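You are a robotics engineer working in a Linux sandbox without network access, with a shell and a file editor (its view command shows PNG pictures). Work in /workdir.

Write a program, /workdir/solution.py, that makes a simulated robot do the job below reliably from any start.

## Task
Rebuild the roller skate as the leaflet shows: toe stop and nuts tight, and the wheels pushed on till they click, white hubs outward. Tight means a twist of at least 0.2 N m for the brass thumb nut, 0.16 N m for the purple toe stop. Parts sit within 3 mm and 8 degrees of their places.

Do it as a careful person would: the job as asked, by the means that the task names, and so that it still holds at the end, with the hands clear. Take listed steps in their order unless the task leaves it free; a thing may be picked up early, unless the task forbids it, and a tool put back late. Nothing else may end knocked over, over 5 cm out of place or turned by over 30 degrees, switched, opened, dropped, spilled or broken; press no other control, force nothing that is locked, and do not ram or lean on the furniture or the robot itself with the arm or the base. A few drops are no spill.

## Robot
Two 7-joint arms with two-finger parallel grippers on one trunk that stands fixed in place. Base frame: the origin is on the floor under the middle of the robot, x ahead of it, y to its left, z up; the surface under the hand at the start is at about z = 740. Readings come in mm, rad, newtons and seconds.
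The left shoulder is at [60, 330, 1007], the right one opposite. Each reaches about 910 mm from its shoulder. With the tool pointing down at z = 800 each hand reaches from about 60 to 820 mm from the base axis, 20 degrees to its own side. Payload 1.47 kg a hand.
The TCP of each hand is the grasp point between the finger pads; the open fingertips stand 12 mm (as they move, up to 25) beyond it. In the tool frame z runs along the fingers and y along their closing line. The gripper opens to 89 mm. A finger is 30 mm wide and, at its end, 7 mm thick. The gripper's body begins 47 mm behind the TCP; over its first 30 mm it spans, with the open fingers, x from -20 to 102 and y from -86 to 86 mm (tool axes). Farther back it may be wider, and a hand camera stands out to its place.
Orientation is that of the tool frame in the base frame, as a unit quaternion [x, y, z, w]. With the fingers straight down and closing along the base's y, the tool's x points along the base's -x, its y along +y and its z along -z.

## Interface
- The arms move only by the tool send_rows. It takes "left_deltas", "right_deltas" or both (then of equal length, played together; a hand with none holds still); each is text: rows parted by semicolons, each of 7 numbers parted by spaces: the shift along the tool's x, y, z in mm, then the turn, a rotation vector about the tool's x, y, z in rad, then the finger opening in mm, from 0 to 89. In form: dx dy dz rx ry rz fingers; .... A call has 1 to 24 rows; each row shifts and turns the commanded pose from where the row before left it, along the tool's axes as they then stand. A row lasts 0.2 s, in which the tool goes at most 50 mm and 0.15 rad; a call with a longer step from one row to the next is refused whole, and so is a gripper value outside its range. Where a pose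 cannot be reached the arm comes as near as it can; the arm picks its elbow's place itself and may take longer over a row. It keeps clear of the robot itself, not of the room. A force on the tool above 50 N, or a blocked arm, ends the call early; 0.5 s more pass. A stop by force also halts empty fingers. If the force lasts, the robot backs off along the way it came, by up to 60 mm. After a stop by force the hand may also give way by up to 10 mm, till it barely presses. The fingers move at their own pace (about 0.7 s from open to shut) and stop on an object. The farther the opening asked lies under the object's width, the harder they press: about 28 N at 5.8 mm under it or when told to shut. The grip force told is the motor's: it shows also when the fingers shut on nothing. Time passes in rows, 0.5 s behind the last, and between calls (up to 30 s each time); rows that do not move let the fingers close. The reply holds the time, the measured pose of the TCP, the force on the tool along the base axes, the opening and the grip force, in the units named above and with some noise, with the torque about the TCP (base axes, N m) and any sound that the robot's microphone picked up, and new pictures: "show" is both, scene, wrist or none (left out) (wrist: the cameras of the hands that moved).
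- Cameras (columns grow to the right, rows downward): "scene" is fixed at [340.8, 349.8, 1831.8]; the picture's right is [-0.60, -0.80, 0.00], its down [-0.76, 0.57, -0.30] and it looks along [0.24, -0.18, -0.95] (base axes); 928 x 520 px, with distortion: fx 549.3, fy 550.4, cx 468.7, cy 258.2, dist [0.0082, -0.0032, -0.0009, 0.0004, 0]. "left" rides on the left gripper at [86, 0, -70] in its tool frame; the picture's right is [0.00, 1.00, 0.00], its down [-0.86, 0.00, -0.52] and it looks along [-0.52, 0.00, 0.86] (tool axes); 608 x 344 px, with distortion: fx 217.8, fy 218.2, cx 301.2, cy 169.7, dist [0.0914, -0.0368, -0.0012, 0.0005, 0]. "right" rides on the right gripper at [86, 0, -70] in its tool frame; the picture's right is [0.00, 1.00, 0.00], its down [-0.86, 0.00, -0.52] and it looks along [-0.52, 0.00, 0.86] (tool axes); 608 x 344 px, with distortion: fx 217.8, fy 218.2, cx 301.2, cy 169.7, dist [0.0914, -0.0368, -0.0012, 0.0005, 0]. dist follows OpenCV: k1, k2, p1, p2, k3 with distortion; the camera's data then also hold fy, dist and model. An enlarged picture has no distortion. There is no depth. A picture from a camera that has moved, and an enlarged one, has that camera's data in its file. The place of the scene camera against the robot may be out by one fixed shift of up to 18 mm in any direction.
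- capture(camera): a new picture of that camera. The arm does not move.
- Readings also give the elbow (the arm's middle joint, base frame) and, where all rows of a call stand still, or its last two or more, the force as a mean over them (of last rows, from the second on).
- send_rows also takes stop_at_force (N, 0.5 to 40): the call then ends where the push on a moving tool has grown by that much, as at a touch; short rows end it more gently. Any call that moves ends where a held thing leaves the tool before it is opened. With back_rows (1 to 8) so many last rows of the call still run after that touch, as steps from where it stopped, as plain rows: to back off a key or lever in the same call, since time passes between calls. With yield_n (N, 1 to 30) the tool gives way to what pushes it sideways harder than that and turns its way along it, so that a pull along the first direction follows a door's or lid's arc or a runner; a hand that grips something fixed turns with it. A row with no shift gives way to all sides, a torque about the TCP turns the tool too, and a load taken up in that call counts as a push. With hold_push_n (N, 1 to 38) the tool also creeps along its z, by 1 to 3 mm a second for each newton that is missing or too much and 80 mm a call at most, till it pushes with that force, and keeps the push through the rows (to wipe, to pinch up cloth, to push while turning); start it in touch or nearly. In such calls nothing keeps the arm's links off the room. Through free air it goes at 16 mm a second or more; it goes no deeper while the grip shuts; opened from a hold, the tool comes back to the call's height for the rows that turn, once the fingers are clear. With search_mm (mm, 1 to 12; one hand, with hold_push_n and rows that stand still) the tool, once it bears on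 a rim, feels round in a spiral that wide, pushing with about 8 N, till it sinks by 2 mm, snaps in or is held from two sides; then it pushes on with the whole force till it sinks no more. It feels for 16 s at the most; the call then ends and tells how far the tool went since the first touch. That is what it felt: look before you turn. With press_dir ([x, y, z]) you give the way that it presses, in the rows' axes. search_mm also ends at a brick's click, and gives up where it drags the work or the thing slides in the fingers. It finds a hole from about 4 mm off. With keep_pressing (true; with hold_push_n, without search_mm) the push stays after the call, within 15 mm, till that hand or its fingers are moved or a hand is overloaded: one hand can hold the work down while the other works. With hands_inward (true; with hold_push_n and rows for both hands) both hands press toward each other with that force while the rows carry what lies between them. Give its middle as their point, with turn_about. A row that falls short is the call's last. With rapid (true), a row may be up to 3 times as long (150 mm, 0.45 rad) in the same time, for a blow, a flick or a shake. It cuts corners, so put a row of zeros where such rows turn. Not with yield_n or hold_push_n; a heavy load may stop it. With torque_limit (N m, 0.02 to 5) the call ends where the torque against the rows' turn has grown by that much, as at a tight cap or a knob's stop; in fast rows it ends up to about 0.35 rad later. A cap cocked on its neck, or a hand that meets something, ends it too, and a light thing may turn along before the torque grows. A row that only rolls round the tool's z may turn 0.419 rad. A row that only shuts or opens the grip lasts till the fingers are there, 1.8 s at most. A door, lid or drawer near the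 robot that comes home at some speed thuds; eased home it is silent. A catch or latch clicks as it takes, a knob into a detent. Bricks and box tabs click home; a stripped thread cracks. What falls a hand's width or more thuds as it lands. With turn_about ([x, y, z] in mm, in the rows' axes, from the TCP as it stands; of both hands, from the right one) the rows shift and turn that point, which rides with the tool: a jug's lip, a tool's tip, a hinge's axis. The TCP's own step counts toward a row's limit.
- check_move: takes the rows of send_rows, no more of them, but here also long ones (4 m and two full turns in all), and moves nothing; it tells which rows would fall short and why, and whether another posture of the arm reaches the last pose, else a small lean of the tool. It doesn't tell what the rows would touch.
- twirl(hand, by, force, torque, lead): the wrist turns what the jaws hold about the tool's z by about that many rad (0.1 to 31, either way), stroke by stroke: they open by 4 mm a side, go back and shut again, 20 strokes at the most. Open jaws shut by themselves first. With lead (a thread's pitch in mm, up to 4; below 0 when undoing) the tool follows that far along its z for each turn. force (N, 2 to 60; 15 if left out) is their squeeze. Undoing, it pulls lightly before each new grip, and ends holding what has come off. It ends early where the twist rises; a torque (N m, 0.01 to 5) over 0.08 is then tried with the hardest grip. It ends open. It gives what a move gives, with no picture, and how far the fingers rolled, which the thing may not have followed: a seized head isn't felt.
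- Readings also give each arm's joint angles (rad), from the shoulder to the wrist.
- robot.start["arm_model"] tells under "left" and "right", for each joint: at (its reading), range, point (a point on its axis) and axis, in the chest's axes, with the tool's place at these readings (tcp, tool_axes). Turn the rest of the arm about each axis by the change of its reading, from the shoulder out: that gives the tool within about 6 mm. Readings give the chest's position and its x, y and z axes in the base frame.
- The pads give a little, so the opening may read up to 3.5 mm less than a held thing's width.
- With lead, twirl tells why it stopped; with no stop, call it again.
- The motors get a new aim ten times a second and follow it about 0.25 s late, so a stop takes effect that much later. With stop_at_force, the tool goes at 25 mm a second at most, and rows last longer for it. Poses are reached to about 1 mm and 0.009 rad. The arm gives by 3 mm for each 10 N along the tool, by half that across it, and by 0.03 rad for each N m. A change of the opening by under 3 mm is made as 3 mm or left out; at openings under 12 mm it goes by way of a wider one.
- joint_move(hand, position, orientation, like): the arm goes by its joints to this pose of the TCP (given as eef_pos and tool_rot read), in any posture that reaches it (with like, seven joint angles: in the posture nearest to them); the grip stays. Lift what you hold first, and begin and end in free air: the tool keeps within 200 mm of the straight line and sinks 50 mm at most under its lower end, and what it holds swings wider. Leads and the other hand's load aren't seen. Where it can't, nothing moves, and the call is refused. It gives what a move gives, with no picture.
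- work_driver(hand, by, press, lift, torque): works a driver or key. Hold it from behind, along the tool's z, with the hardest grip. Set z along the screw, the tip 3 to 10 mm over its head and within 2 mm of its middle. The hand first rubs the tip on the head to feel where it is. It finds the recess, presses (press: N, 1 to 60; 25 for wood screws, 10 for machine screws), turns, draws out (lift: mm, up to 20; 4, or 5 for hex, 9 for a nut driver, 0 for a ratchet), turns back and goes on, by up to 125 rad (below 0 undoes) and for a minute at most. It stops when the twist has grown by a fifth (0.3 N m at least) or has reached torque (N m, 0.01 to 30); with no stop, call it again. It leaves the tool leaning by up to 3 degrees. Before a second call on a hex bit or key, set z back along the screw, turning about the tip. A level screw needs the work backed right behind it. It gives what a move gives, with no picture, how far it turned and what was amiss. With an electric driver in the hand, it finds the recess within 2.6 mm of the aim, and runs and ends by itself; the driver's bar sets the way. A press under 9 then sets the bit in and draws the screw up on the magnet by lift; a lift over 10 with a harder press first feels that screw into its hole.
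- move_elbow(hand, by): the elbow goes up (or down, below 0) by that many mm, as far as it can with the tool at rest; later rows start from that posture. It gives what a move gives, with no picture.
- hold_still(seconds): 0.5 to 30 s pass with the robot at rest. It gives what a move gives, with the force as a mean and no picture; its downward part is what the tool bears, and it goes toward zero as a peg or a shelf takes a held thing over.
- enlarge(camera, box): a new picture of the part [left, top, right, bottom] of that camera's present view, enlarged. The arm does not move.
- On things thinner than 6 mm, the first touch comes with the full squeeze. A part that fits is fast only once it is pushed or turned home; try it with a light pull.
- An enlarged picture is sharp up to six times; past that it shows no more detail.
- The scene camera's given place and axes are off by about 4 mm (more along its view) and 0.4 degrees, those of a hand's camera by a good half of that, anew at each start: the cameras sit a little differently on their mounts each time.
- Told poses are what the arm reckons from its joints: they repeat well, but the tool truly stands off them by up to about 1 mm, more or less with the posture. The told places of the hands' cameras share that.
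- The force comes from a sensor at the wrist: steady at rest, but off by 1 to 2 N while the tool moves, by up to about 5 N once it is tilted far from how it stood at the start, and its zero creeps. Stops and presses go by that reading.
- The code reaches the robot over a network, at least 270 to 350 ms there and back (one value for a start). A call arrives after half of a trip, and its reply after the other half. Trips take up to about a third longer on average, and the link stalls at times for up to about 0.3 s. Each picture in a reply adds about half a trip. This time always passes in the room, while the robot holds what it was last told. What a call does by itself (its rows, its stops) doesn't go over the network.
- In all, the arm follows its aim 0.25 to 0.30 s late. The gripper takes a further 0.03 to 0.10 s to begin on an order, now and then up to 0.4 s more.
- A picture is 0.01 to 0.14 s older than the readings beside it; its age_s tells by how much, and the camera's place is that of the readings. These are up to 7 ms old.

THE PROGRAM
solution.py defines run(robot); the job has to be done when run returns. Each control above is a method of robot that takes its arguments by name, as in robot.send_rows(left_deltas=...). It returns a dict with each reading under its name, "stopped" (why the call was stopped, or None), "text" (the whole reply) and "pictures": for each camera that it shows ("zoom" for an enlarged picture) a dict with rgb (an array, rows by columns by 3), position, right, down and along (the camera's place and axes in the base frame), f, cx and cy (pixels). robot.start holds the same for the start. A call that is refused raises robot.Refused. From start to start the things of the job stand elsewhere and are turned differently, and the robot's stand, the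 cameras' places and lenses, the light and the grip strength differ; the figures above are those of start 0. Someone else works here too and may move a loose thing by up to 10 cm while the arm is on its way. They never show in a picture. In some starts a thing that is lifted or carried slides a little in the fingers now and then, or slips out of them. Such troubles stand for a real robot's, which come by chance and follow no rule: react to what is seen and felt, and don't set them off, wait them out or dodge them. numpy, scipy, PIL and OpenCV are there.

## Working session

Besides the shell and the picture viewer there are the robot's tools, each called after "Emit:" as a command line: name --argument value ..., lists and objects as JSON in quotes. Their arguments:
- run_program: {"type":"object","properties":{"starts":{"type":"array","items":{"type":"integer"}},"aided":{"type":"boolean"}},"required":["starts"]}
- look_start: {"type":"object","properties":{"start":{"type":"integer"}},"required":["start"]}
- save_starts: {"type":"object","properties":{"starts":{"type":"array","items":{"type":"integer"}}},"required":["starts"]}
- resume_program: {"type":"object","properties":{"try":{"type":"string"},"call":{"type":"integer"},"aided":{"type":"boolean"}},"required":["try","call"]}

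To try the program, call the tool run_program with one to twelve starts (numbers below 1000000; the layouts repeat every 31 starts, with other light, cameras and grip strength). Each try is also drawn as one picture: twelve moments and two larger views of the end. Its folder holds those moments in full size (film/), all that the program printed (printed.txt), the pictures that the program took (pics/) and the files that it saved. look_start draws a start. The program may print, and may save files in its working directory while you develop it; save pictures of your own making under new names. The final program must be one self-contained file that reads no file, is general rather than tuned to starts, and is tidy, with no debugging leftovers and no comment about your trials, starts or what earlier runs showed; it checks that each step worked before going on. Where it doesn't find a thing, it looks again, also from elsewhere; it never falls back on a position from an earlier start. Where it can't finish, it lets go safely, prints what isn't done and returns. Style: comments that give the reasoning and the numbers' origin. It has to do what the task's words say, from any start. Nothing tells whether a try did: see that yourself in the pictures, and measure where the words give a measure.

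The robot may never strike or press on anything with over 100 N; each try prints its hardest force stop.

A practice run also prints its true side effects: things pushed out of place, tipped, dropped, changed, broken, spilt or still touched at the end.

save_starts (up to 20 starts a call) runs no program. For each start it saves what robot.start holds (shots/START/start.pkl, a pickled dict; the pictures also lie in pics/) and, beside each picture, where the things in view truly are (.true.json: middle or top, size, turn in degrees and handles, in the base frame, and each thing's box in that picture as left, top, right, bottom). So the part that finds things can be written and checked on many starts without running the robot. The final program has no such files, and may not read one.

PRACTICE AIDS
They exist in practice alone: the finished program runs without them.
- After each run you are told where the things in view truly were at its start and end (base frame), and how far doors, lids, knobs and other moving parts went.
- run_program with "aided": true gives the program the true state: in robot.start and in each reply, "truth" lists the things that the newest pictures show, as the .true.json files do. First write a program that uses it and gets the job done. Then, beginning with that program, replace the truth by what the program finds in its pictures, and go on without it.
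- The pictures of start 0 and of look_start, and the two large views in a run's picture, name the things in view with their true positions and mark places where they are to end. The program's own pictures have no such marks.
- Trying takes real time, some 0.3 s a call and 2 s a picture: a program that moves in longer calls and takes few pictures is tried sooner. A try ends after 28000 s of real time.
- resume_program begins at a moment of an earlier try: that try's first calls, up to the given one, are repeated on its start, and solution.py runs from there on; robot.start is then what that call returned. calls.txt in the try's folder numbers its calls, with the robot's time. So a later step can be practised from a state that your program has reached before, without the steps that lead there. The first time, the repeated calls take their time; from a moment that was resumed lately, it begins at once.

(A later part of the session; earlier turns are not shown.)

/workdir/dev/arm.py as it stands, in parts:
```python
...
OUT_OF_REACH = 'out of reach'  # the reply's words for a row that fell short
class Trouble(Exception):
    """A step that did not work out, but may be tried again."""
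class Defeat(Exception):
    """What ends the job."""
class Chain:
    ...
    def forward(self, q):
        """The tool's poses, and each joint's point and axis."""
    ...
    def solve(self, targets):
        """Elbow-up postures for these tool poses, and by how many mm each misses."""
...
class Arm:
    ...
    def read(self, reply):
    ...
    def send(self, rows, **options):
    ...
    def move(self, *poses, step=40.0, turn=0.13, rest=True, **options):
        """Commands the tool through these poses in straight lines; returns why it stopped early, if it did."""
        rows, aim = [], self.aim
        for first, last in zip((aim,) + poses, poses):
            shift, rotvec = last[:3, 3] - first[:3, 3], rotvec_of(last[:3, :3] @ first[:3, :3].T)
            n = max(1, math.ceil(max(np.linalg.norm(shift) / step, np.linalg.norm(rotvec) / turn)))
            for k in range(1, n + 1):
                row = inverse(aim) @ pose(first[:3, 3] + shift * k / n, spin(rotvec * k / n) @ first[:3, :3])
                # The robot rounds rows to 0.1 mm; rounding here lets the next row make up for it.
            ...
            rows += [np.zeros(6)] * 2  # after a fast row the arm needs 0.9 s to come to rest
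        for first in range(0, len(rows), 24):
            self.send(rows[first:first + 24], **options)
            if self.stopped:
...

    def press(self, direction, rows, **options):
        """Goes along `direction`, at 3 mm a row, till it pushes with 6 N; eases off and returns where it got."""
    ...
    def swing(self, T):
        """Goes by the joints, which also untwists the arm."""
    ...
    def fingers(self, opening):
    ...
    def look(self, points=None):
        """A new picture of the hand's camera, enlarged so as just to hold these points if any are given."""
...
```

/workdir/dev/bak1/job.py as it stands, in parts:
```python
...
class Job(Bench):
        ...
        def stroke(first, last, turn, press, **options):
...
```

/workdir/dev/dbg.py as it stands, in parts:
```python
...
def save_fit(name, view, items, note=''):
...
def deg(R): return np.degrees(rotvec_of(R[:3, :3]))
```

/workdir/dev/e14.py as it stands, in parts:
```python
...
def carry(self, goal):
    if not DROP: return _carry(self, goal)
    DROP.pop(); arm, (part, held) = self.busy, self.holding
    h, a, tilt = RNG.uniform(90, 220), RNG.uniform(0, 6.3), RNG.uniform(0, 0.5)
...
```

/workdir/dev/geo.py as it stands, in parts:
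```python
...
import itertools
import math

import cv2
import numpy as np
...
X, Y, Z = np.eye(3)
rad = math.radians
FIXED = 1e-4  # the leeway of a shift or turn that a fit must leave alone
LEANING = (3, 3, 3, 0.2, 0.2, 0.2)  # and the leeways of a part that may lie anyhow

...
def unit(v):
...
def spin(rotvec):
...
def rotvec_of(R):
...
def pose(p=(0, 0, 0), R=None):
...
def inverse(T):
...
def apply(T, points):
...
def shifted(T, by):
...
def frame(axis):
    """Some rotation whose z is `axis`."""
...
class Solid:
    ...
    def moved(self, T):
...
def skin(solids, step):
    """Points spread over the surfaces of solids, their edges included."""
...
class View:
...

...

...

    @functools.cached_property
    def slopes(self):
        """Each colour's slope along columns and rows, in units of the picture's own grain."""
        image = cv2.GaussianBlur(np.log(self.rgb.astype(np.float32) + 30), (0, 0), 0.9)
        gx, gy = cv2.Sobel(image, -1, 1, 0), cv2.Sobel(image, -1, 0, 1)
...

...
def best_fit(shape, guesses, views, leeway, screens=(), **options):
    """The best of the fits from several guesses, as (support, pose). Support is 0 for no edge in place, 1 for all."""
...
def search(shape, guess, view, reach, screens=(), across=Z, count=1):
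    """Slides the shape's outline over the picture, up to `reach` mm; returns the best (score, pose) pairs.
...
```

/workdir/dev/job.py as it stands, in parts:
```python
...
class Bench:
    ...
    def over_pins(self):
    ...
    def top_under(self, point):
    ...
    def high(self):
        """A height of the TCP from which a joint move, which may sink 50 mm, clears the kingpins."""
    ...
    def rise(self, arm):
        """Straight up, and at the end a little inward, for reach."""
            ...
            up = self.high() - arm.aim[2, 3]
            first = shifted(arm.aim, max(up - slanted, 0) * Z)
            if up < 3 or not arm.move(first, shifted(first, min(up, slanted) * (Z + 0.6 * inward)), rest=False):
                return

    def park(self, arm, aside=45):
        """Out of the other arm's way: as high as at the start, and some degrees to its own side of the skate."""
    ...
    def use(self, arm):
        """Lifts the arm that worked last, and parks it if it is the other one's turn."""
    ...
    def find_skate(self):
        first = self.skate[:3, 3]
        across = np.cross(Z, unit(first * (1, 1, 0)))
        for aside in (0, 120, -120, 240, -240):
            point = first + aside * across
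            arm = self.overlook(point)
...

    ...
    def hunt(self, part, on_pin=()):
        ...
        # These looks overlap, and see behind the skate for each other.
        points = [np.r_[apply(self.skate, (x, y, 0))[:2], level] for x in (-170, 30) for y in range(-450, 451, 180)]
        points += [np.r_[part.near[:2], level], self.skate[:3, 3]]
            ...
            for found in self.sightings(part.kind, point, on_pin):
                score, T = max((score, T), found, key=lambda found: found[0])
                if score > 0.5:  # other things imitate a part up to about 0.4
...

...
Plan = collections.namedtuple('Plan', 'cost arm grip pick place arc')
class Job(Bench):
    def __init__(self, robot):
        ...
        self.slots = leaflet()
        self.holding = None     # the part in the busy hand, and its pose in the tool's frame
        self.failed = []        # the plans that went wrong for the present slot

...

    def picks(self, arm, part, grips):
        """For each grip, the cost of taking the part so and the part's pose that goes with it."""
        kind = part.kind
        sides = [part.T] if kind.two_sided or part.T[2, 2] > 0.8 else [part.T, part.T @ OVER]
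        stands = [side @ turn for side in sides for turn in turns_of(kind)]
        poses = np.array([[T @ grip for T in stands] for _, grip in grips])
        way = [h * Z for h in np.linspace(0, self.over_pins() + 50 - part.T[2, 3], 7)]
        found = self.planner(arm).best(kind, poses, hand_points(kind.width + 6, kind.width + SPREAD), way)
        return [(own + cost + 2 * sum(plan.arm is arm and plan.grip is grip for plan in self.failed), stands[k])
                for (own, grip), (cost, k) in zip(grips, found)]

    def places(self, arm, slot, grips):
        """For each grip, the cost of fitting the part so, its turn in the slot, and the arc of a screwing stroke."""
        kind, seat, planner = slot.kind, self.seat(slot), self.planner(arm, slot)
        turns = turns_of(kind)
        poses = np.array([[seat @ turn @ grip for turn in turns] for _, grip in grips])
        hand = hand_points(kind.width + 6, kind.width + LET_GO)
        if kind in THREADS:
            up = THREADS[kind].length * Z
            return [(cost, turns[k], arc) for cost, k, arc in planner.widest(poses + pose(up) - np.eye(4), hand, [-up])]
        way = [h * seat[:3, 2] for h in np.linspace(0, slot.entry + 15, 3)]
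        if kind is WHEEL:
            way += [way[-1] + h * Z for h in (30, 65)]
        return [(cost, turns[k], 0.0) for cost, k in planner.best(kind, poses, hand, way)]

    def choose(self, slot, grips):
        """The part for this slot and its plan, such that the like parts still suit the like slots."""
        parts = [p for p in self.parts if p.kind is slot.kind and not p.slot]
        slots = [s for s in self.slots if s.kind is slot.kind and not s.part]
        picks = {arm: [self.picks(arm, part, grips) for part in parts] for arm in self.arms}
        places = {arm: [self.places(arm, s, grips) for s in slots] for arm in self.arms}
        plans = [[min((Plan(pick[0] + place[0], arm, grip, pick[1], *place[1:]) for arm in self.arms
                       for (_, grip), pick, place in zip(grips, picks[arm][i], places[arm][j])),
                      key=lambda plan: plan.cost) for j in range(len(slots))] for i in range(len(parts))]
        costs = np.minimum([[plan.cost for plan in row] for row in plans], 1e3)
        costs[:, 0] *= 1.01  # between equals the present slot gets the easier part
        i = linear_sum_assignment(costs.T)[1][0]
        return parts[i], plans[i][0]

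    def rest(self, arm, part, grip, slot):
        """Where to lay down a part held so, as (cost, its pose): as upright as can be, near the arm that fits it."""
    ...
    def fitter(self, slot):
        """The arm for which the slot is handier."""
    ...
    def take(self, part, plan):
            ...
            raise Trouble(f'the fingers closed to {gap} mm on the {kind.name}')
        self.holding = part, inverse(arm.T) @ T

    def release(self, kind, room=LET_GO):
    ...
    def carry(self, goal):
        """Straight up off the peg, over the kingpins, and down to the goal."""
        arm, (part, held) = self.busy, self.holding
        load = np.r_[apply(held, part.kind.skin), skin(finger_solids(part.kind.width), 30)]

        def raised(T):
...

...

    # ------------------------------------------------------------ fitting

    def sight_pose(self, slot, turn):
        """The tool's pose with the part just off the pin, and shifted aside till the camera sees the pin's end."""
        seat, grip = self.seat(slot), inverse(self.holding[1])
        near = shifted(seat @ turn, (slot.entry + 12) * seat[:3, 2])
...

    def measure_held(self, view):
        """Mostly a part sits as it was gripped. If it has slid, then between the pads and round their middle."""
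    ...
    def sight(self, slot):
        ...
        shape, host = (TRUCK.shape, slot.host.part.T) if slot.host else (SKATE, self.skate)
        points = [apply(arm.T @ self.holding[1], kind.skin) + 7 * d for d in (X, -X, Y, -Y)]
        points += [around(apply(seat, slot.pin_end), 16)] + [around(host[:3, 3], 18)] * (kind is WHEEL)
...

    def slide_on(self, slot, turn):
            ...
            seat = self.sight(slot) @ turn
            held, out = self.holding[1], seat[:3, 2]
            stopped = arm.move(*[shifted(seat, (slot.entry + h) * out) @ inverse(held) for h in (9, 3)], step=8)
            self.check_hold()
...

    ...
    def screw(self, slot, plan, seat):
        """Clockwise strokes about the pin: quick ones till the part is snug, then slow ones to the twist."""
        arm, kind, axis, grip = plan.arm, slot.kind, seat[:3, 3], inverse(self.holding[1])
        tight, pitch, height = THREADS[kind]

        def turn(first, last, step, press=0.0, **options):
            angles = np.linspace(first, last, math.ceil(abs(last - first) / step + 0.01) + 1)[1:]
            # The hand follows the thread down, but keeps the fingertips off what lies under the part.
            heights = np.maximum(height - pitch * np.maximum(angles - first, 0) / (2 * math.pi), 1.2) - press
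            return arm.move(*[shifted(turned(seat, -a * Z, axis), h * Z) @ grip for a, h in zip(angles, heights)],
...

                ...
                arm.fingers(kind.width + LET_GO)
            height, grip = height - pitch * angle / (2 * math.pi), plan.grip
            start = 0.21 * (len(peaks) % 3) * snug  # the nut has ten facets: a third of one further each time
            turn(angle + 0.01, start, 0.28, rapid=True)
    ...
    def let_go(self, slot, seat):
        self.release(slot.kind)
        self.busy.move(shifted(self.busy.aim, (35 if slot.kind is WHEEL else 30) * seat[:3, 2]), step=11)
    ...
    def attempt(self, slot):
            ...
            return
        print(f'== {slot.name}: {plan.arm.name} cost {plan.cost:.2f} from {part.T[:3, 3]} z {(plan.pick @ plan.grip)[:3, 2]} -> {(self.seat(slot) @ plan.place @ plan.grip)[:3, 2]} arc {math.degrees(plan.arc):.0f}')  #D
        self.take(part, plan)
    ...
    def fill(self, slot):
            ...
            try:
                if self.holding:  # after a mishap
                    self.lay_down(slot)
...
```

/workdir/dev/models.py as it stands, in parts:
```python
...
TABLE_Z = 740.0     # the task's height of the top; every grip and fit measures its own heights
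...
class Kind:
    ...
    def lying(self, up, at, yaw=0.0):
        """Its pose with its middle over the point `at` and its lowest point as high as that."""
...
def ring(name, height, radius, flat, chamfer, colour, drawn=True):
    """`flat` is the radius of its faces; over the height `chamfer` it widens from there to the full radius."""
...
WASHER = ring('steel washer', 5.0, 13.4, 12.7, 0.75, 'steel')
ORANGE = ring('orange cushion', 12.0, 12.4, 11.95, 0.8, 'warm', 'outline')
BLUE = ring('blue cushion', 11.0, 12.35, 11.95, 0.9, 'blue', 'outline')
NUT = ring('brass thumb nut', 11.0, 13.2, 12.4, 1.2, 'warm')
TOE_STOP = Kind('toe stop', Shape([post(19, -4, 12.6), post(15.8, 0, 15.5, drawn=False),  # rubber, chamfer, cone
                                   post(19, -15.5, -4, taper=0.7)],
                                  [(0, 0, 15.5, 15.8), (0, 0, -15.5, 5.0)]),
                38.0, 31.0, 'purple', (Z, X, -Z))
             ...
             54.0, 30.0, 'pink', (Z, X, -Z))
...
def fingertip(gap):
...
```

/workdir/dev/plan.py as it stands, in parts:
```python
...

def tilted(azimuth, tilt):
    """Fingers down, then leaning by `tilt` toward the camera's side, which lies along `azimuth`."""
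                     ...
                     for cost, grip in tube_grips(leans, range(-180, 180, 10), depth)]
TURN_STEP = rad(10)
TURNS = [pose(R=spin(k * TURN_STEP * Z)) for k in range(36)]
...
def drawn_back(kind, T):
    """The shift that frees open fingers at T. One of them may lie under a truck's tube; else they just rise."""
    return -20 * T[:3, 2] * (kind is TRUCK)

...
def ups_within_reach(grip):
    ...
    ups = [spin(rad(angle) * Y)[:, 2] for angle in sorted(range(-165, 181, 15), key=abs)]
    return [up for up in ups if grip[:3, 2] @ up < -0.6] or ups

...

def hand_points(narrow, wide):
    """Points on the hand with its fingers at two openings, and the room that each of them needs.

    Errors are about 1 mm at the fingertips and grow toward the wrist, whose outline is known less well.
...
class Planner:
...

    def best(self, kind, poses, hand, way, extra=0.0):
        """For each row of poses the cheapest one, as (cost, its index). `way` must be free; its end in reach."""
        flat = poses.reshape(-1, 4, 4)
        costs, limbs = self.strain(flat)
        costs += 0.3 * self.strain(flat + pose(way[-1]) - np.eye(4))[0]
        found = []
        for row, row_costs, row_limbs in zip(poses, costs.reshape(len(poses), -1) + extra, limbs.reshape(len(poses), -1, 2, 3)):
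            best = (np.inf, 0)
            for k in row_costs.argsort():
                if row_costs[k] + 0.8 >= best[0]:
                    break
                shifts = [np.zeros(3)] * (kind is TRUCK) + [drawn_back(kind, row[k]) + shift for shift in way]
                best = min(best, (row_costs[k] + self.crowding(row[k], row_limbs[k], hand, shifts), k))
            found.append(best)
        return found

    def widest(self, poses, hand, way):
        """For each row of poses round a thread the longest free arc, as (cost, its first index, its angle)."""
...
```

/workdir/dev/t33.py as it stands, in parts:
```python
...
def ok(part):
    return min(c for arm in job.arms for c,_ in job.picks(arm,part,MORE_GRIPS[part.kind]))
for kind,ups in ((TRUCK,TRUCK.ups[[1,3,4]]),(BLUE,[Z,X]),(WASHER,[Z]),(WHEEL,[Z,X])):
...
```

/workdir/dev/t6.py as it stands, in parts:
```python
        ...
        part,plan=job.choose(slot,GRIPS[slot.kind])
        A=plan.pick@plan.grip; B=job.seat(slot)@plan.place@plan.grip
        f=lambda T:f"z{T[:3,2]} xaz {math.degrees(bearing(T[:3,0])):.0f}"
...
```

```bash
cd /workdir/dev
python3 - <<'EOF'
p=open('plan.py').read()
old=p[p.index('def tilted('):p.index('TURN_STEP = ')]
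new='''Grip = collections.namedtuple('Grip', 'cost T width')  # T is the tool's pose in the part's frame


def tilted(azimuth, tilt):
    """Fingers down, then leaning by `tilt` toward the camera's side, which lies along `azimuth`."""
    return spin(azimuth * Z) @ np.diag([1.0, -1, -1]) @ spin(tilt * Y)


def pinch(cost, R, width, at=(0, 0, 0), past=0.0):
    """A grip with the fingertips some mm `past` the point `at`."""
    return Grip(cost, pose(at + (past - fingertip(width)) * R[:, 2], R), width)


def rim_grips(kind, low):
    """Across a part that lies flat, with the fingers' lowest corner `low` mm over its underside.

    Leaning gives the reach that the far kingpin needs; at about 40 degrees the camera looks straight down.
    """
    return [pinch(((tilt - 38) / 25) ** 2, R, kind.width, (tilt / 7.5 - 6, 0, low - kind.height / 2) + 15 * R[:, 0])
            for tilt in range(0, 51, 10) for R in [tilted(0, rad(tilt))]]


def tread_grips():
    """Across the tread from the white side, so that the push runs through the middle of the pads."""
    return [pinch(((tilt - 55) / 40) ** 2, tilted(0, -rad(tilt)), WHEEL.width, past=16.5) for tilt in (45, 55, 65, 77, 90)]


def axle_grips(leans, rolls, past, out=31.5, width=TRUCK.width):
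    """On either end of the truck's tube, where the fingers pass its block and ring. Shallow ones cost more."""
    return [pinch(((lean - 10) / 30) ** 2 + min((roll / 35) ** 2, 2) + 12 / past - 0.75,
                  spin(rad(roll) * Y) @ tilted(-end * math.pi / 2, rad(lean)), width,
                  AXLE + end * (out + min(abs(lean), 20) * past / 72) * Y, past)
            for end, lean, roll in itertools.product((-1, 1), leans, rolls)]


def all_round_grips(width, azimuth=0.0, past=0.0):
    """Across a ring or cylinder from every side, a little past its axis."""
    return [pinch(3.0, R, width, past=max(past, 5 * abs(R[0, 2])))
            for tilt in range(-180, 180, 10) for R in [tilted(azimuth, rad(tilt))]]


def face_grips(kind):
    """On the flat faces of a round part that lies on its side."""
    return [pinch(5.0, np.c_[side * Y, -side * Z, -X], kind.height, past=3) for side in (-1, 1)]


# A washer stands free on its peg and overhangs its seat, so the fingers may reach below it. The others
# lie on the board and come to lie on something wider. The toe stop's cone ends 11.5 mm up.
GRIPS = {WASHER: rim_grips(WASHER, -2.5), ORANGE: rim_grips(ORANGE, 2.7), BLUE: rim_grips(BLUE, 2.7),
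         NUT: rim_grips(NUT, 2.7), TOE_STOP: rim_grips(TOE_STOP, 12), WHEEL: tread_grips(),
         TRUCK: axle_grips(range(-10, 31, 10), range(-40, 41, 10), 16)}
# For parts that have been moved or dropped: more grips that can fit them, and some that can only shift them.
ROLLS, LEANS = range(-180, 180, 10), range(-30, 46, 15)
MORE_GRIPS = {kind: grips + all_round_grips(kind.width) for kind, grips in GRIPS.items()}
MORE_GRIPS[WASHER] += rim_grips(WASHER, 1.2)
MORE_GRIPS[TRUCK] = axle_grips([0], ROLLS, 3) + axle_grips(LEANS, ROLLS, 8) + axle_grips(LEANS, ROLLS, 14)
ODD_GRIPS = {kind: face_grips(kind) for kind in GRIPS}
ODD_GRIPS[TRUCK] = [grip for past in (3, 8) for grip in axle_grips((0, 15), ROLLS, past, 50, 7.6)]
ODD_GRIPS[TRUCK] += [grip for azimuth in (-20, 0, 20, 160, 180, 200) for grip in all_round_grips(29.2, rad(azimuth), 4)]
'''
p=p.replace(old,new)
p=p.replace('''    """The shift that frees open fingers at T. One of them may lie under a truck's tube; else they just rise."""
    return -20 * T[:3, 2] * (kind is TRUCK)''','''    """The shift that frees open fingers at T, if one of them may lie under the part; else they just rise."""
    return -20 * T[:3, 2] * (kind is TRUCK or abs(T[2, 1]) > 0.3)''')
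p=p.replace('''def hand_points(narrow, wide):
    """Points on the hand with its fingers at two openings, and the room that each of them needs.
''','''@functools.cache
def hand_points(narrow, wide):
    """Points on the hand with its fingers at two openings, and the room that each of them needs.
''')
p=p.replace('''    def best(self, kind, poses, hand, way, extra=0.0):
        """For each row of poses the cheapest one, as (cost, its index). `way` must be free; its end in reach."""
        flat = poses.reshape(-1, 4, 4)
        costs, limbs = self.strain(flat)
        costs += 0.3 * self.strain(flat + pose(way[-1]) - np.eye(4))[0]
        found = []
        for row, row_costs, row_limbs in zip(poses, costs.reshape(len(poses), -1) + extra, limbs.reshape(len(poses), -1, 2, 3)):
            best = (np.inf, 0)
            for k in row_costs.argsort():
                if row_costs[k] + 0.8 >= best[0]:
                    break
                shifts = [np.zeros(3)] * (kind is TRUCK) + [drawn_back(kind, row[k]) + shift for shift in way]
                best = min(best, (row_costs[k] + self.crowding(row[k], row_limbs[k], hand, shifts), k))
            found.append(best)
        return found
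''','''    def table(self, stands, grips):
        """The tool's poses for each grip on the part in each of its `stands`, with their strains and limbs."""
        poses = np.array(stands)[None] @ np.array([grip.T for grip in grips])[:, None]
        costs, limbs = np.full(poses.shape[:2], np.inf), np.zeros(poses.shape[:2] + (2, 3))
        down = poses[..., 2, 2] < 0.1  # no hand can come from below
        if down.any():
            costs[down], limbs[down] = self.strain(poses[down])
        return zip(grips, poses, costs, limbs)

    def best(self, kind, stands, grips, spread, way, extra=0.0):
        """For each grip the cheapest stand, as (cost, its index). `way` must be free, and its end in reach."""
        ends, found = self.table([shifted(T, way[-1]) for T in stands], grips), []
        for (grip, poses, costs, limbs), (_, _, end_costs, _) in zip(self.table(stands, grips), ends):
            best, hand, costs = (np.inf, 0), hand_points(grip.width + 6, grip.width + spread), costs + 0.3 * end_costs + extra
            for k in costs.argsort():
                if costs[k] + 0.8 >= best[0]:  # crowding adds 0.2 at the least, and seldom under 0.8
                    break
                back = drawn_back(kind, poses[k])
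                shifts = [np.zeros(3)] * bool(back.any()) + [back + shift for shift in way]
                best = min(best, (costs[k] + self.crowding(poses[k], limbs[k], hand, shifts), k))
            found.append(best)
        return found
''')
old=p[p.index("    def widest(self"):]
new='''    def widest(self, stands, grips, way):
        """For each grip the longest free arc round a thread, as (cost, its first stand's index, its angle)."""
        found = []
        for grip, poses, costs, limbs in self.table(stands, grips):
            hand, middle, ends = hand_points(grip.width + 6, grip.width + LET_GO), costs.argmin(), []
            for direction in (1, -1):
                n = -1
                while n < 10:  # 100 degrees either way: the last joint then stays well inside its range
                    k = (middle + direction * (n + 1)) % len(poses)
                    if costs[k] > 1.2 or self.crowding(poses[k], limbs[k], hand, way) > 3:
                        break
                    n += 1
                ends.append(n)
            arc, within = sum(ends) * TURN_STEP, (middle + np.arange(-ends[1], ends[0] + 1)) % len(poses)
            found.append((6 / arc + 4 * costs[within].mean(), within[-1], arc) if arc > 0.8 else (np.inf, 0, 0.0))
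        return found
'''
p=p.replace(old,new)
p=p.replace("return [up for up in ups if grip[:3, 2] @ up < -0.6] or ups","return [up for up in ups if grip.T[:3, 2] @ up < -0.6] or ups")
open('plan.py','w').write(p)

j=open('job.py').read()
def rep(a,b,n=1):
    global j
    assert j.count(a)>=1,a
    j=j.replace(a,b)
rep("for x in (-170, 30) for y in range(-450, 451, 180)]","for x in (-170, 20, 210) for y in range(-640, 641, 183)]")
rep("""        self.holding = None     # the part in the busy hand, and its pose in the tool's frame
""","""        self.held, self.grip = None, None  # the part in the busy hand, and its grip as last measured
""")
old=j[j.index("    def picks(self"):j.index("    # ------------------------------------------------------------ fitting")]
new='''    def picks(self, arm, part, grips):
        """For each grip, the cost of taking the part so and the part's pose that goes with it."""
        sides = [part.T] if part.kind.two_sided or part.T[2, 2] > 0.8 else [part.T, part.T @ OVER]
        stands = [side @ turn for side in sides for turn in turns_of(part.kind)]
        way = [h * Z for h in np.linspace(0, self.over_pins() + 50 - part.T[2, 3], 7)]
        return [(grip.cost + cost + 2 * sum(plan.arm is arm and plan.grip is grip for plan in self.failed), stands[k])
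                for grip, (cost, k) in zip(grips, self.planner(arm).best(part.kind, stands, grips, SPREAD, way))]

    def places(self, arm, slot, grips):
        """For each grip, the cost of fitting the part so, its turn in the slot, and the arc of a screwing stroke."""
        kind, seat, planner, turns = slot.kind, self.seat(slot), self.planner(arm, slot), turns_of(slot.kind)
        if kind in THREADS:
            up = THREADS[kind].length * Z
            found = planner.widest([shifted(seat @ turn, up) for turn in turns], grips, [-up])
            return [(cost, turns[k], arc) for cost, k, arc in found]
        way = [h * seat[:3, 2] for h in np.linspace(0, slot.entry + 15, 3)]
        if kind is WHEEL:
            way += [way[-1] + h * Z for h in (30, 65)]
        return [(cost, turns[k], 0.0) for cost, k in planner.best(kind, [seat @ turn for turn in turns], grips, LET_GO, way)]

    def choose(self, slot, grips):
        """The part for this slot and its plan, such that the like parts still suit the like slots."""
        parts = [p for p in self.parts if p.kind is slot.kind and not p.slot]
        slots = [s for s in self.slots if s.kind is slot.kind and not s.part]
        picks = {arm: [self.picks(arm, part, grips) for part in parts] for arm in self.arms}
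        places = {arm: [self.places(arm, s, grips) for s in slots] for arm in self.arms}
        plans = [[min((Plan(pick[0] + place[0], arm, grip, pick[1], *place[1:]) for arm in self.arms
                       for grip, pick, place in zip(grips, picks[arm][i], places[arm][j])),
                      key=first) for j in range(len(slots))] for i in range(len(parts))]
        costs = np.minimum([[plan.cost for plan in row] for row in plans], 1e3)
        costs[:, 0] *= 1.01  # between equals the present slot gets the easier part
        i = linear_sum_assignment(costs.T)[1][0]
        return parts[i], plans[i][0]

    def rest(self, arm, part, grip, slot):
        """Where to lay down a part held so, as (cost, its pose): as upright as can be, near the arm that fits it."""
        kind, planner = part.kind, self.planner(arm, without=part)
        slot.fitter = slot.fitter or min(self.arms, key=lambda a: min(map(first, self.places(a, slot, GRIPS[kind]))))
        spots = [apply(board, (-48, y, 0)) for board in self.boards for y in (-70, 70)]  # a free strip
        spots.append(apply(self.skate, (-200, 0, TABLE_Z - self.skate[2, 3])))  # where both arms reach
        rests = [(awkwardness(up) + drop / 3 + 2 * (np.linalg.norm(spot - slot.fitter.chain.shoulder) / 550) ** 4,
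                  kind.lying(up, spot + drop * Z, yaw)) for up in ups_within_reach(grip)[:4] for spot in spots
                 for drop in (2, 9) for yaw in np.radians(np.arange(0, 360, 30))]
        rests = [(cost, T) for cost, T in rests if planner.room_for(apply(T, kind.skin)) > 1]
        if not rests:
            return np.inf, None
        costs, stands = zip(*rests)
        cost, k = planner.best(kind, stands, [grip], LET_GO, [h * Z for h in np.linspace(0, 200, 5)], costs)[0]
        return cost, stands[k]

    def meeting(self, giver, taker, kind, held):
        """How the other hand can take over a part that is `held` so, as (cost, its grip, the part's pose then)."""
        solids = finger_solids(held.width) + finger_solids(held.width + LET_GO) + HAND_BODY
        by_giver = Planner(taker, [s.moved(held.T) for s in solids], np.zeros(3))
        hand, limbs = hand_points(kind.width, kind.width + SPREAD), np.full((2, 3), 1e3)
        # It comes onto the part's top, and from well opposite the first hand.
        grips = [grip._replace(T=turn @ grip.T) for grip in MORE_GRIPS[kind] for turn in turns_of(kind)[::9]]
        grips = [(grip.cost + 3 * (1 + facing) + by_giver.crowding(grip.T, limbs, hand, np.outer((0, -30, -70, -130), along)), grip)
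                 for grip in grips for along in [grip.T[:3, 2]] for facing in [along @ held.T[:3, 2]]
                 if along[2] < -0.75 and facing < -0.2]
        across = (taker.chain.shoulder - giver.chain.shoulder) * (1, 1, 0)
        spots = [np.r_[(giver.chain.shoulder + share * across + 520 * X)[:2], self.over_pins() + 170] for share in (0.35, 0.5, 0.65)]
        best = np.inf, None, None
        for own, grip in sorted(grips, key=first)[:4]:
            line_up = frame(held.T[:3, 2] - grip.T[:3, 2]).T  # the line from wrist to wrist lies about across the robot
            poses = np.array([pose(spot, spin(yaw * Z) @ frame(across) @ turn[:3, :3] @ line_up)
                              for spot in spots for yaw in (-0.4, 0, 0.4) for turn in TURNS])
            costs = own + sum(self.planner(arm).strain(poses @ its.T @ pose(-back * Z))[0]
                              for arm, its in ((giver, held), (taker, grip)) for back in (0, 130)) / 2
            best = min(best, (costs.min(), grip, poses[costs.argmin()]), key=first)
        return best

    # ------------------------------------------------------------ taking and carrying

    def take(self, part, plan):
        """Looks at the part from close above, where it may have been moved from just now, and grips it."""
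        arm, kind, width = plan.arm, part.kind, plan.grip.width
        outline, tips = apply(plan.pick, kind.skin), skin(finger_solids(width), 30)

        def way_in(tool, room):
            """From where the fingertips are `room` over the part and over the tallest one, a wheel on a board."""
            back = shifted(tool, drawn_back(kind, tool))
            up = max(TABLE_Z + 68, outline[:, 2].max()) + room - apply(back, tips)[:, 2].min()
            return shifted(back, max(up, 0) * Z), back, tool
        self.use(arm)
        part.T, above = None, way_in(plan.pick @ plan.grip.T, 10)[0]
        arm.swing(shifted(above, max(self.high() - above[2, 3], 0) * Z))
        arm.opening = width + SPREAD
        arm.move(above)
        view = arm.look(np.concatenate([outline + 10 * d for d in (X, -X, Y, -Y)]))
        guesses = [T for _, T in search(kind.shape, plan.pick, view, 12, count=2)]
        yaw = 0.05 if abs(plan.pick[2, 2]) < 0.9 or kind is TRUCK else FIXED
        score, T = best_fit(kind.shape, guesses, [view], (3, 3, 1.5, FIXED, FIXED, yaw))
        print('  pick', kind.name, round(score, 2), T is not None and (T[:3, 3], T[:3, 3] - plan.pick[:3, 3], deg(T @ inverse(plan.pick)))); save_fit('pick ' + kind.name, view, [(kind.shape, T)] if score else [], f'{score:.2f}')  #D
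        self.failed.append(plan)  # should it come to another attempt, that prefers another grip
        if score < 0.35:
            raise Trouble(f'the {kind.name} is not where it was')
        # One picture tells the distance less well than the known height does.
        T = shifted(T, (T[:3, 3] - view.eye) * (plan.pick[2, 3] - T[2, 3]) / (T[2, 3] - view.eye[2]))
        tool = T @ plan.grip.T
        if arm.move(*way_in(tool, 0), stop_at_force=5) and np.linalg.norm(arm.T[:3, 3] - tool[:3, 3]) > 2.5:
            raise Trouble(f'the fingers met something over the {kind.name}')
        usual = any(grip is plan.grip for grip in GRIPS[kind])
        if not usual and apply(tool, tips)[:, 2].min() < self.top_under(tool[:3, 3]) + 4.5:
            # To hold what lies this low, the tips must brush the top. They grow as they shut.
            arm.press(-Z, 3)
            arm.move(shifted(arm.aim, (fingertip(width) - fingertip(arm.gap) + 0.3) * Z))
        arm.fingers(0)
        self.held, self.grip = part, plan.grip._replace(T=inverse(T) @ arm.T)
        if abs(arm.gap + 1 - width) > 3:
            gap = arm.gap
            self.release(SPREAD)
            raise Trouble(f'the fingers closed to {gap} mm on the {kind.name}')

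    def release(self, room=LET_GO):
        arm, kind, self.held = self.busy, self.held.kind, None
        arm.fingers(self.grip.width + room)
        if drawn_back(kind, arm.aim).any():
            arm.move(shifted(arm.aim, drawn_back(kind, arm.aim)), step=11)

    def check_hold(self):
        part, part.near = self.held, self.busy.T[:3, 3]
        if self.busy.gap < 0.6 * self.grip.width - 1:
            self.held = None
            raise Trouble(f'the {part.kind.name} slipped out of the fingers')

    def carry(self, goal):
        """Takes the tool straight up, over the kingpins, and down to the goal."""
        arm = self.busy
        load = np.r_[apply(inverse(self.grip.T), self.held.kind.skin), skin(finger_solids(self.grip.width), 30)]

        def raised(T):
            return shifted(T, max(self.over_pins() + 18 - apply(T, load)[:, 2].min(), 0) * Z)
        start, end = raised(arm.aim), raised(goal)
        # Half way it takes the turn of the joints' half way, so that the last joint never runs into its stop.
        half = arm.chain.forward((arm.joints + arm.chain.solve(end[None])[0]) / 2)[0][0]
        middle = raised(pose((start[:3, 3] + end[:3, 3]) / 2, half[:3, :3]))
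        stopped = arm.move(shifted(arm.aim, 5 * Z), shifted(arm.aim, 18 * Z), start, middle, end, goal)
        self.check_hold()
        if stopped == OUT_OF_REACH:  # the arm has wound itself up on the way, and a joint move unwinds it
            self.rise(arm)
            arm.swing(shifted(end, max(self.high() - end[2, 3], 0) * Z))
            stopped = arm.move(goal)
            self.check_hold()
        if stopped:
            raise Trouble(f'the way with the {self.held.kind.name} ended early: {stopped}')

    def lay_down(self, slot):
        cost, rest = self.rest(self.busy, self.held, self.grip, slot)
        if cost == np.inf:
            raise Defeat(f'there is no place to put the {self.held.kind.name} down')
        print('  lay down', self.busy.name, round(cost, 2), rest[:3, 3], rest[2, :3])  #D
        self.carry(shifted(rest, 25 * Z) @ self.grip.T)
        self.busy.move(rest @ self.grip.T, stop_at_force=4)
        self.held.near = rest[:3, 3]
        self.release()

    def hand_over(self, grip, meeting):
        """Holds the part out high over the table, where the other hand takes it by this grip."""
        giver, kind = self.busy, self.held.kind
        taker = next(arm for arm in self.arms if arm is not giver)
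        giver.move(shifted(giver.aim, 5 * Z), shifted(giver.aim, 18 * Z), rest=False)
        for step in (self.rise, self.park, lambda arm: arm.swing(meeting @ self.grip.T)):
            step(giver)
            self.check_hold()
        T = self.measure_held(giver.look(apply(giver.T @ inverse(self.grip.T), 1.4 * kind.skin - 0.4 * kind.middle)))
        taker.fingers(grip.width + SPREAD)
        taker.swing(T @ grip.T @ pose(-130 * Z))
        if not taker.move(T @ grip.T, stop_at_force=5):
            taker.fingers(0)
        print('  handed', taker.gap, taker.force, giver.force, (inverse(T @ grip.T) @ taker.T)[:3, 3])  #D
        if abs(taker.gap + 1 - grip.width) < 3:
            giver.fingers(self.grip.width + LET_GO)
            idle, self.busy, self.grip = giver, taker, grip._replace(T=self.grip.T @ inverse(giver.T) @ taker.T)
        else:
            taker.fingers(grip.width + SPREAD)
            idle = taker
        idle.move(idle.aim @ pose(-40 * Z), step=11, rest=False)
        idle.move(idle.aim @ pose(-90 * Z))
        for arm in (idle, self.busy):
            self.park(arm)
        self.check_hold()

    def turn_over(self, part, slot):
        """For a part that lies so that no grip suits its slot: lays it down in a handier way, by one hand or by both."""
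        kind, options = part.kind, []
        grips = MORE_GRIPS[kind] + ODD_GRIPS[kind]
        for arm, other in (self.arms, self.arms[::-1]):
            plans = sorted((Plan(cost, arm, grip, T, None, 0.0) for grip, (cost, T) in zip(grips, self.picks(arm, part, grips))
                            if cost < np.inf), key=first)
            for plan in sorted(plans, key=lambda plan: plan.cost + awkwardness(ups_within_reach(plan.grip)[0]))[:6]:
                options.append((plan.cost + self.rest(arm, part, plan.grip, slot)[0], plan, None))
            for plan in plans[:4]:
                cost, grip, meeting = self.meeting(arm, other, kind, plan.grip)
                if cost < np.inf:
                    options.append((plan.cost + cost + self.rest(other, part, grip, slot)[0], plan, (grip, meeting)))
        cost, plan, passing = min(options, key=first, default=(np.inf, None, None))
        if cost == np.inf:
            raise Defeat(f'a {kind.name} lies where the fingers cannot get at it')
        print(f'== turn over {kind.name}: {plan.arm.name} cost {cost:.2f} w {plan.grip.width} z {(plan.pick @ plan.grip.T)[:3, 2]}', 'hand' if passing else '')  #D
        self.take(part, plan)
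        if passing:
            self.hand_over(*passing)
        self.lay_down(slot)

'''
j=j.replace(old,new)
rep("seat, grip = self.seat(slot), inverse(self.holding[1])","seat, grip = self.seat(slot), self.grip.T")
rep("""        arm, (part, held) = self.busy, self.holding
        kind, guess, (_, closing, along) = part.kind, arm.T @ held, arm.T[:3, :3].T
""","""        arm, kind = self.busy, self.held.kind
        guess, (_, closing, along) = arm.T @ inverse(self.grip.T), arm.T[:3, :3].T
""")
rep("self.holding = part, inverse(arm.T) @ T\n        return T","self.grip = self.grip._replace(T=inverse(T) @ arm.T)\n        return T")
rep("apply(arm.T @ self.holding[1], kind.skin)","apply(arm.T @ inverse(self.grip.T), kind.skin)")
rep("held, out = self.holding[1], seat[:3, 2]","held, out = inverse(self.grip.T), seat[:3, 2]")
rep("@ inverse(held) for h in (9, 3)","@ self.grip.T for h in (9, 3)")
rep("seat[:3, 3], inverse(self.holding[1])","seat[:3, 3], self.grip.T")
rep("/ (2 * math.pi), plan.grip\n","/ (2 * math.pi), plan.grip.T\n")
rep("self.release(slot.kind)","self.release()")
rep("if self.holding:  # after a mishap","if self.held:  # after a mishap")
rep("z {(plan.pick @ plan.grip)[:3, 2]} -> {(self.seat(slot) @ plan.place @ plan.grip)[:3, 2]}","z {(plan.pick @ plan.grip.T)[:3, 2]} -> {(self.seat(slot) @ plan.place @ plan.grip.T)[:3, 2]}")
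rep("score, T = max((score, T), found, key=lambda found: found[0])","score, T = max((score, T), found, key=first)")
rep("        first = self.skate[:3, 3]\n        across = np.cross(Z, unit(first * (1, 1, 0)))","        likeliest = self.skate[:3, 3]\n        across = np.cross(Z, unit(likeliest * (1, 1, 0)))")
rep("point = first + aside * across","point = likeliest + aside * across")
rep("""            first = shifted(arm.aim, max(up - slanted, 0) * Z)
            if up < 3 or not arm.move(first, shifted(first, min""","""            straight = shifted(arm.aim, max(up - slanted, 0) * Z)
            if up < 3 or not arm.move(straight, shifted(straight, min""")
rep("""        def turn(first, last, step, press=0.0, **options):
            angles = np.linspace(first, last, math.ceil(abs(last - first) / step + 0.01) + 1)[1:]""","""        def turn(begin, end, step, press=0.0, **options):
            angles = np.linspace(begin, end, math.ceil(abs(end - begin) / step + 0.01) + 1)[1:]""")
rep("np.maximum(angles - first, 0)","np.maximum(angles - begin, 0)")
assert 'holding' not in j
open('job.py','w').write(j)
g=open('geo.py').read()
g=g.replace("rad = math.radians\n","rad = math.radians\nfirst = operator.itemgetter(0)\n").replace("import math\n","import math\nimport operator\n")
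open('geo.py','w').write(g)
a=open('arm.py').read()
a=a.replace("""        for first, last in zip((aim,) + poses, poses):
            shift, rotvec = last[:3, 3] - first[:3, 3], rotvec_of(last[:3, :3] @ first[:3, :3].T)""","""        for begin, end in zip((aim,) + poses, poses):
            shift, rotvec = end[:3, 3] - begin[:3, 3], rotvec_of(end[:3, :3] @ begin[:3, :3].T)""").replace("pose(first[:3, 3] + shift * k / n, spin(rotvec * k / n) @ first[:3, :3])","pose(begin[:3, 3] + shift * k / n, spin(rotvec * k / n) @ begin[:3, :3])").replace("""        for first in range(0, len(rows), 24):
            self.send(rows[first:first + 24], **options)""","""        for k in range(0, len(rows), 24):
            self.send(rows[k:k + 24], **options)""")
open('arm.py','w').write(a)
e=open('e14.py').read()
e=e.replace("DROP.pop(); arm, (part, held) = self.busy, self.holding","DROP.pop(); arm, part = self.busy, self.held")
open('e14.py','w').write(e)
EOF
sed -i 's/A=plan.pick@plan.grip; B=job.seat(slot)@plan.place@plan.grip/A=plan.pick@plan.grip.T; B=job.seat(slot)@plan.place@plan.grip.T/' t6.py
python3 - <<'EOF'
import sys
src=lambda d:''.join(open(f'/workdir/dev/{d}{n}.py').read() for n in 'geo models arm plan'.split())
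A={};B={}; exec(src('bak3/'),A); exec(src(''),B)
import numpy as np
for ka,kb in zip(A['GRIPS'],B['GRIPS']):
    print(ka.name,max(np.abs(a[1]-b.T).max() for a,b in zip(A['GRIPS'][ka],B['GRIPS'][kb])).round(2),max(abs(a[0]-b.cost) for a,b in zip(A['GRIPS'][ka],B['GRIPS'][kb])),[round(np.linalg.det(g.T),3) for g in B['ODD_GRIPS'][kb][:2]])
EOF
python3 t6.py 5; sed -i 's/job.picks(arm,part,MORE_GRIPS\[part.kind\])/job.picks(arm,part,MORE_GRIPS[part.kind]+ODD_GRIPS[part.kind])/' t33.py; python3 t32.py; python3 t33.py 14
```

```text
steel washer 0.0 0.0 [np.float64(1.0), np.float64(1.0)]
orange cushion 0.0 0.0 [np.float64(1.0), np.float64(1.0)]
blue cushion 0.0 0.0 [np.float64(1.0), np.float64(1.0)]
brass thumb nut 0.0 0.0 [np.float64(1.0), np.float64(1.0)]
toe stop 0.0 0.0 [np.float64(1.0), np.float64(1.0)]
wheel 1.47 0.0 [np.float64(1.0), np.float64(1.0)]
truck 0.03 2.220446049250313e-16 [np.float64(1.0), np.float64(1.0)]
5 toe stop                   l  4.44 from [528. -20.] z[ 0.26  0.22 -0.94] xaz 40 -> z[ 0.32  0.12 -0.94] xaz 20 arc 180 0.3s
5 lower rear steel washer    l  2.01 from [717. 522.] z[ 0.43 -0.26 -0.87] xaz -31 -> z[ 0.47 -0.17 -0.87] xaz -20 arc 0 1.1s
5 lower front steel washer   r  2.67 from [765. -25.] z[ 0.46  0.2  -0.87] xaz 24 -> z[ 0.38  0.32 -0.87] xaz 40 arc 0 0.9s
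5 rear orange cushion        l  1.92 from [695. 414.] z[ 0.31 -0.39 -0.87] xaz -51 -> z[ 0.47 -0.17 -0.87] xaz -20 arc 0 0.6s
5 front orange cushion       r  2.43 from [769. -80.] z[ 0.38  0.52 -0.77] xaz 54 -> z[ 0.63  0.11 -0.77] xaz 10 arc 0 0.3s
5 rear truck                 l  3.20 from [ 659. -210.] z[ 0.49 -0.31 -0.81] xaz -97 -> z[ 0.47 -0.34 -0.81] xaz -100 arc 0 0.5s
5 front truck                l  2.92 from [604. 557.] z[-0.09  0.37 -0.93] xaz 75 -> z[ 0.16 -0.34 -0.93] xaz -94 arc 0 0.3s
5 rear blue cushion          l  2.12 from [706. 468.] z[ 0.4  -0.5  -0.77] xaz -51 -> z[ 0.63  0.11 -0.77] xaz 10 arc 0 0.6s
5 front blue cushion         r  2.13 from [ 772. -135.] z[ 0.38  0.52 -0.77] xaz 54 -> z[ 0.63  0.11 -0.77] xaz 10 arc 0 0.3s
5 upper rear steel washer    l  1.98 from [685. 360.] z[ 0.61  0.21 -0.77] xaz 19 -> z[ 0.6   0.22 -0.77] xaz 20 arc 0 0.7s
5 upper front steel washer   r  1.94 from [ 775. -190.] z[ 0.52 -0.38 -0.77] xaz -36 -> z[ 0.63  0.11 -0.77] xaz 10 arc 0 0.3s
5 rear brass thumb nut       l  5.78 from [728. 579.] z[ 0.55 -0.33 -0.77] xaz -31 -> z[ 0.49  0.41 -0.77] xaz 40 arc 110 0.5s
5 front brass thumb nut      r  6.62 from [ 779. -248.] z[ 0.38  0.52 -0.77] xaz 54 -> z[ 0.11  0.63 -0.77] xaz 80 arc 90 0.2s
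5 rear left wheel            l  3.29 from [581. 378.] z[ 0.12 -0.25 -0.96] xaz -104 -> z[ 0.49 -0.22 -0.84] xaz -97 arc 0 0.9s
5 rear right wheel           r  3.65 from [664. -97.] z[ 0.13  0.43 -0.89] xaz 98 -> z[ 0.78  0.42 -0.45] xaz 112 arc 0 0.7s
5 front right wheel          r  2.93 from [660. -29.] z[ 0.13  0.43 -0.89] xaz 98 -> z[ 0.78  0.42 -0.45] xaz 112 arc 0 0.5s
5 front left wheel           l  2.84 from [594. 444.] z[ 0.12 -0.25 -0.96] xaz -104 -> z[ 0.84 -0.22 -0.49] xaz -101 arc 0 0.2s
rear truck [array([722.66, 473.24, 750.78]), array([ 774.01, -244.98,  750.96])]
truck (0.38, 0, -0.92) [ 732.33 -283.28  750.96] direct inf left True 0.8
== turn over truck: right cost 14.09 w 29.2 z [ 0.04  0.01 -1.  ] hand
    3.6
truck (0.38, 0, -0.92) [ 732.33 -283.28  750.96] direct inf left True 0.8
== turn over truck: right cost 15.16 w 14.0 z [-0.02  0.04 -1.  ] hand
    2.0
truck (0.39, 0.43, 0.81) [ 732.33 -283.28  750.96] direct 3.3 right True 0.7
== turn over truck: right cost 5.41 w 14.0 z [ 0.24  0.31 -0.92] 
    2.5
wheel [-0. -0. -1.] [ 732.33 -283.28  750.96] direct 3.1 left False 4.6
== turn over wheel: right cost 13.73 w 54.0 z [ 0.3   0.17 -0.94] hand
    5.7
blue cushion [1. 0. 0.] [ 732.33 -283.28  750.96] direct 2.0 left False 2.4
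a blue cushion lies where the fingers cannot get at it
    0.9
blue cushion [0. 0. 1.] [ 732.33 -283.28  750.96] direct 2.0 left False 2.1
== turn over blue cushion: right cost 5.56 w 24.7 z [ 0.33  0.1  -0.94] 
    1.4
truck [0.39 0.43 0.81] 1.0 [2. 2. 1. 2. 1. 4. 1. 1. 2. 2. 4. 3. 2. 2.]
truck [-1. -0. -0.] 1.0 [4. 3. 4. 4. 4. 4. 4. 3. 4. 4. 4. 4. 4. 4.]
truck [ 0.38  0.   -0.92] 0.7857142857142857 [ 4.  5. inf  5.  4.  4. inf  4.  4.  5.  5.  8.  5. inf]
blue cushion [0. 0. 1.] 1.0 [4. 1. 2. 1. 2. 1. 1. 1. 1. 1. 1. 1. 1. 1.]
blue cushion [1. 0. 0.] 0.6428571428571429 [inf  6.  7.  6.  4.  7.  4.  6. inf inf inf inf  6.  6.]
steel washer [0. 0. 1.] 0.9285714285714286 [ 2.  2.  2.  3.  2. inf  2.  3.  2.  2.  2.  2.  4.  2.]
wheel [0. 0. 1.] 1.0 [4. 4. 4. 4. 4. 4. 4. 4. 4. 4. 4. 4. 4. 4.]
wheel [1. 0. 0.] 1.0 [4. 4. 7. 4. 4. 1. 8. 5. 4. 2. 6. 3. 3. 4.]
```

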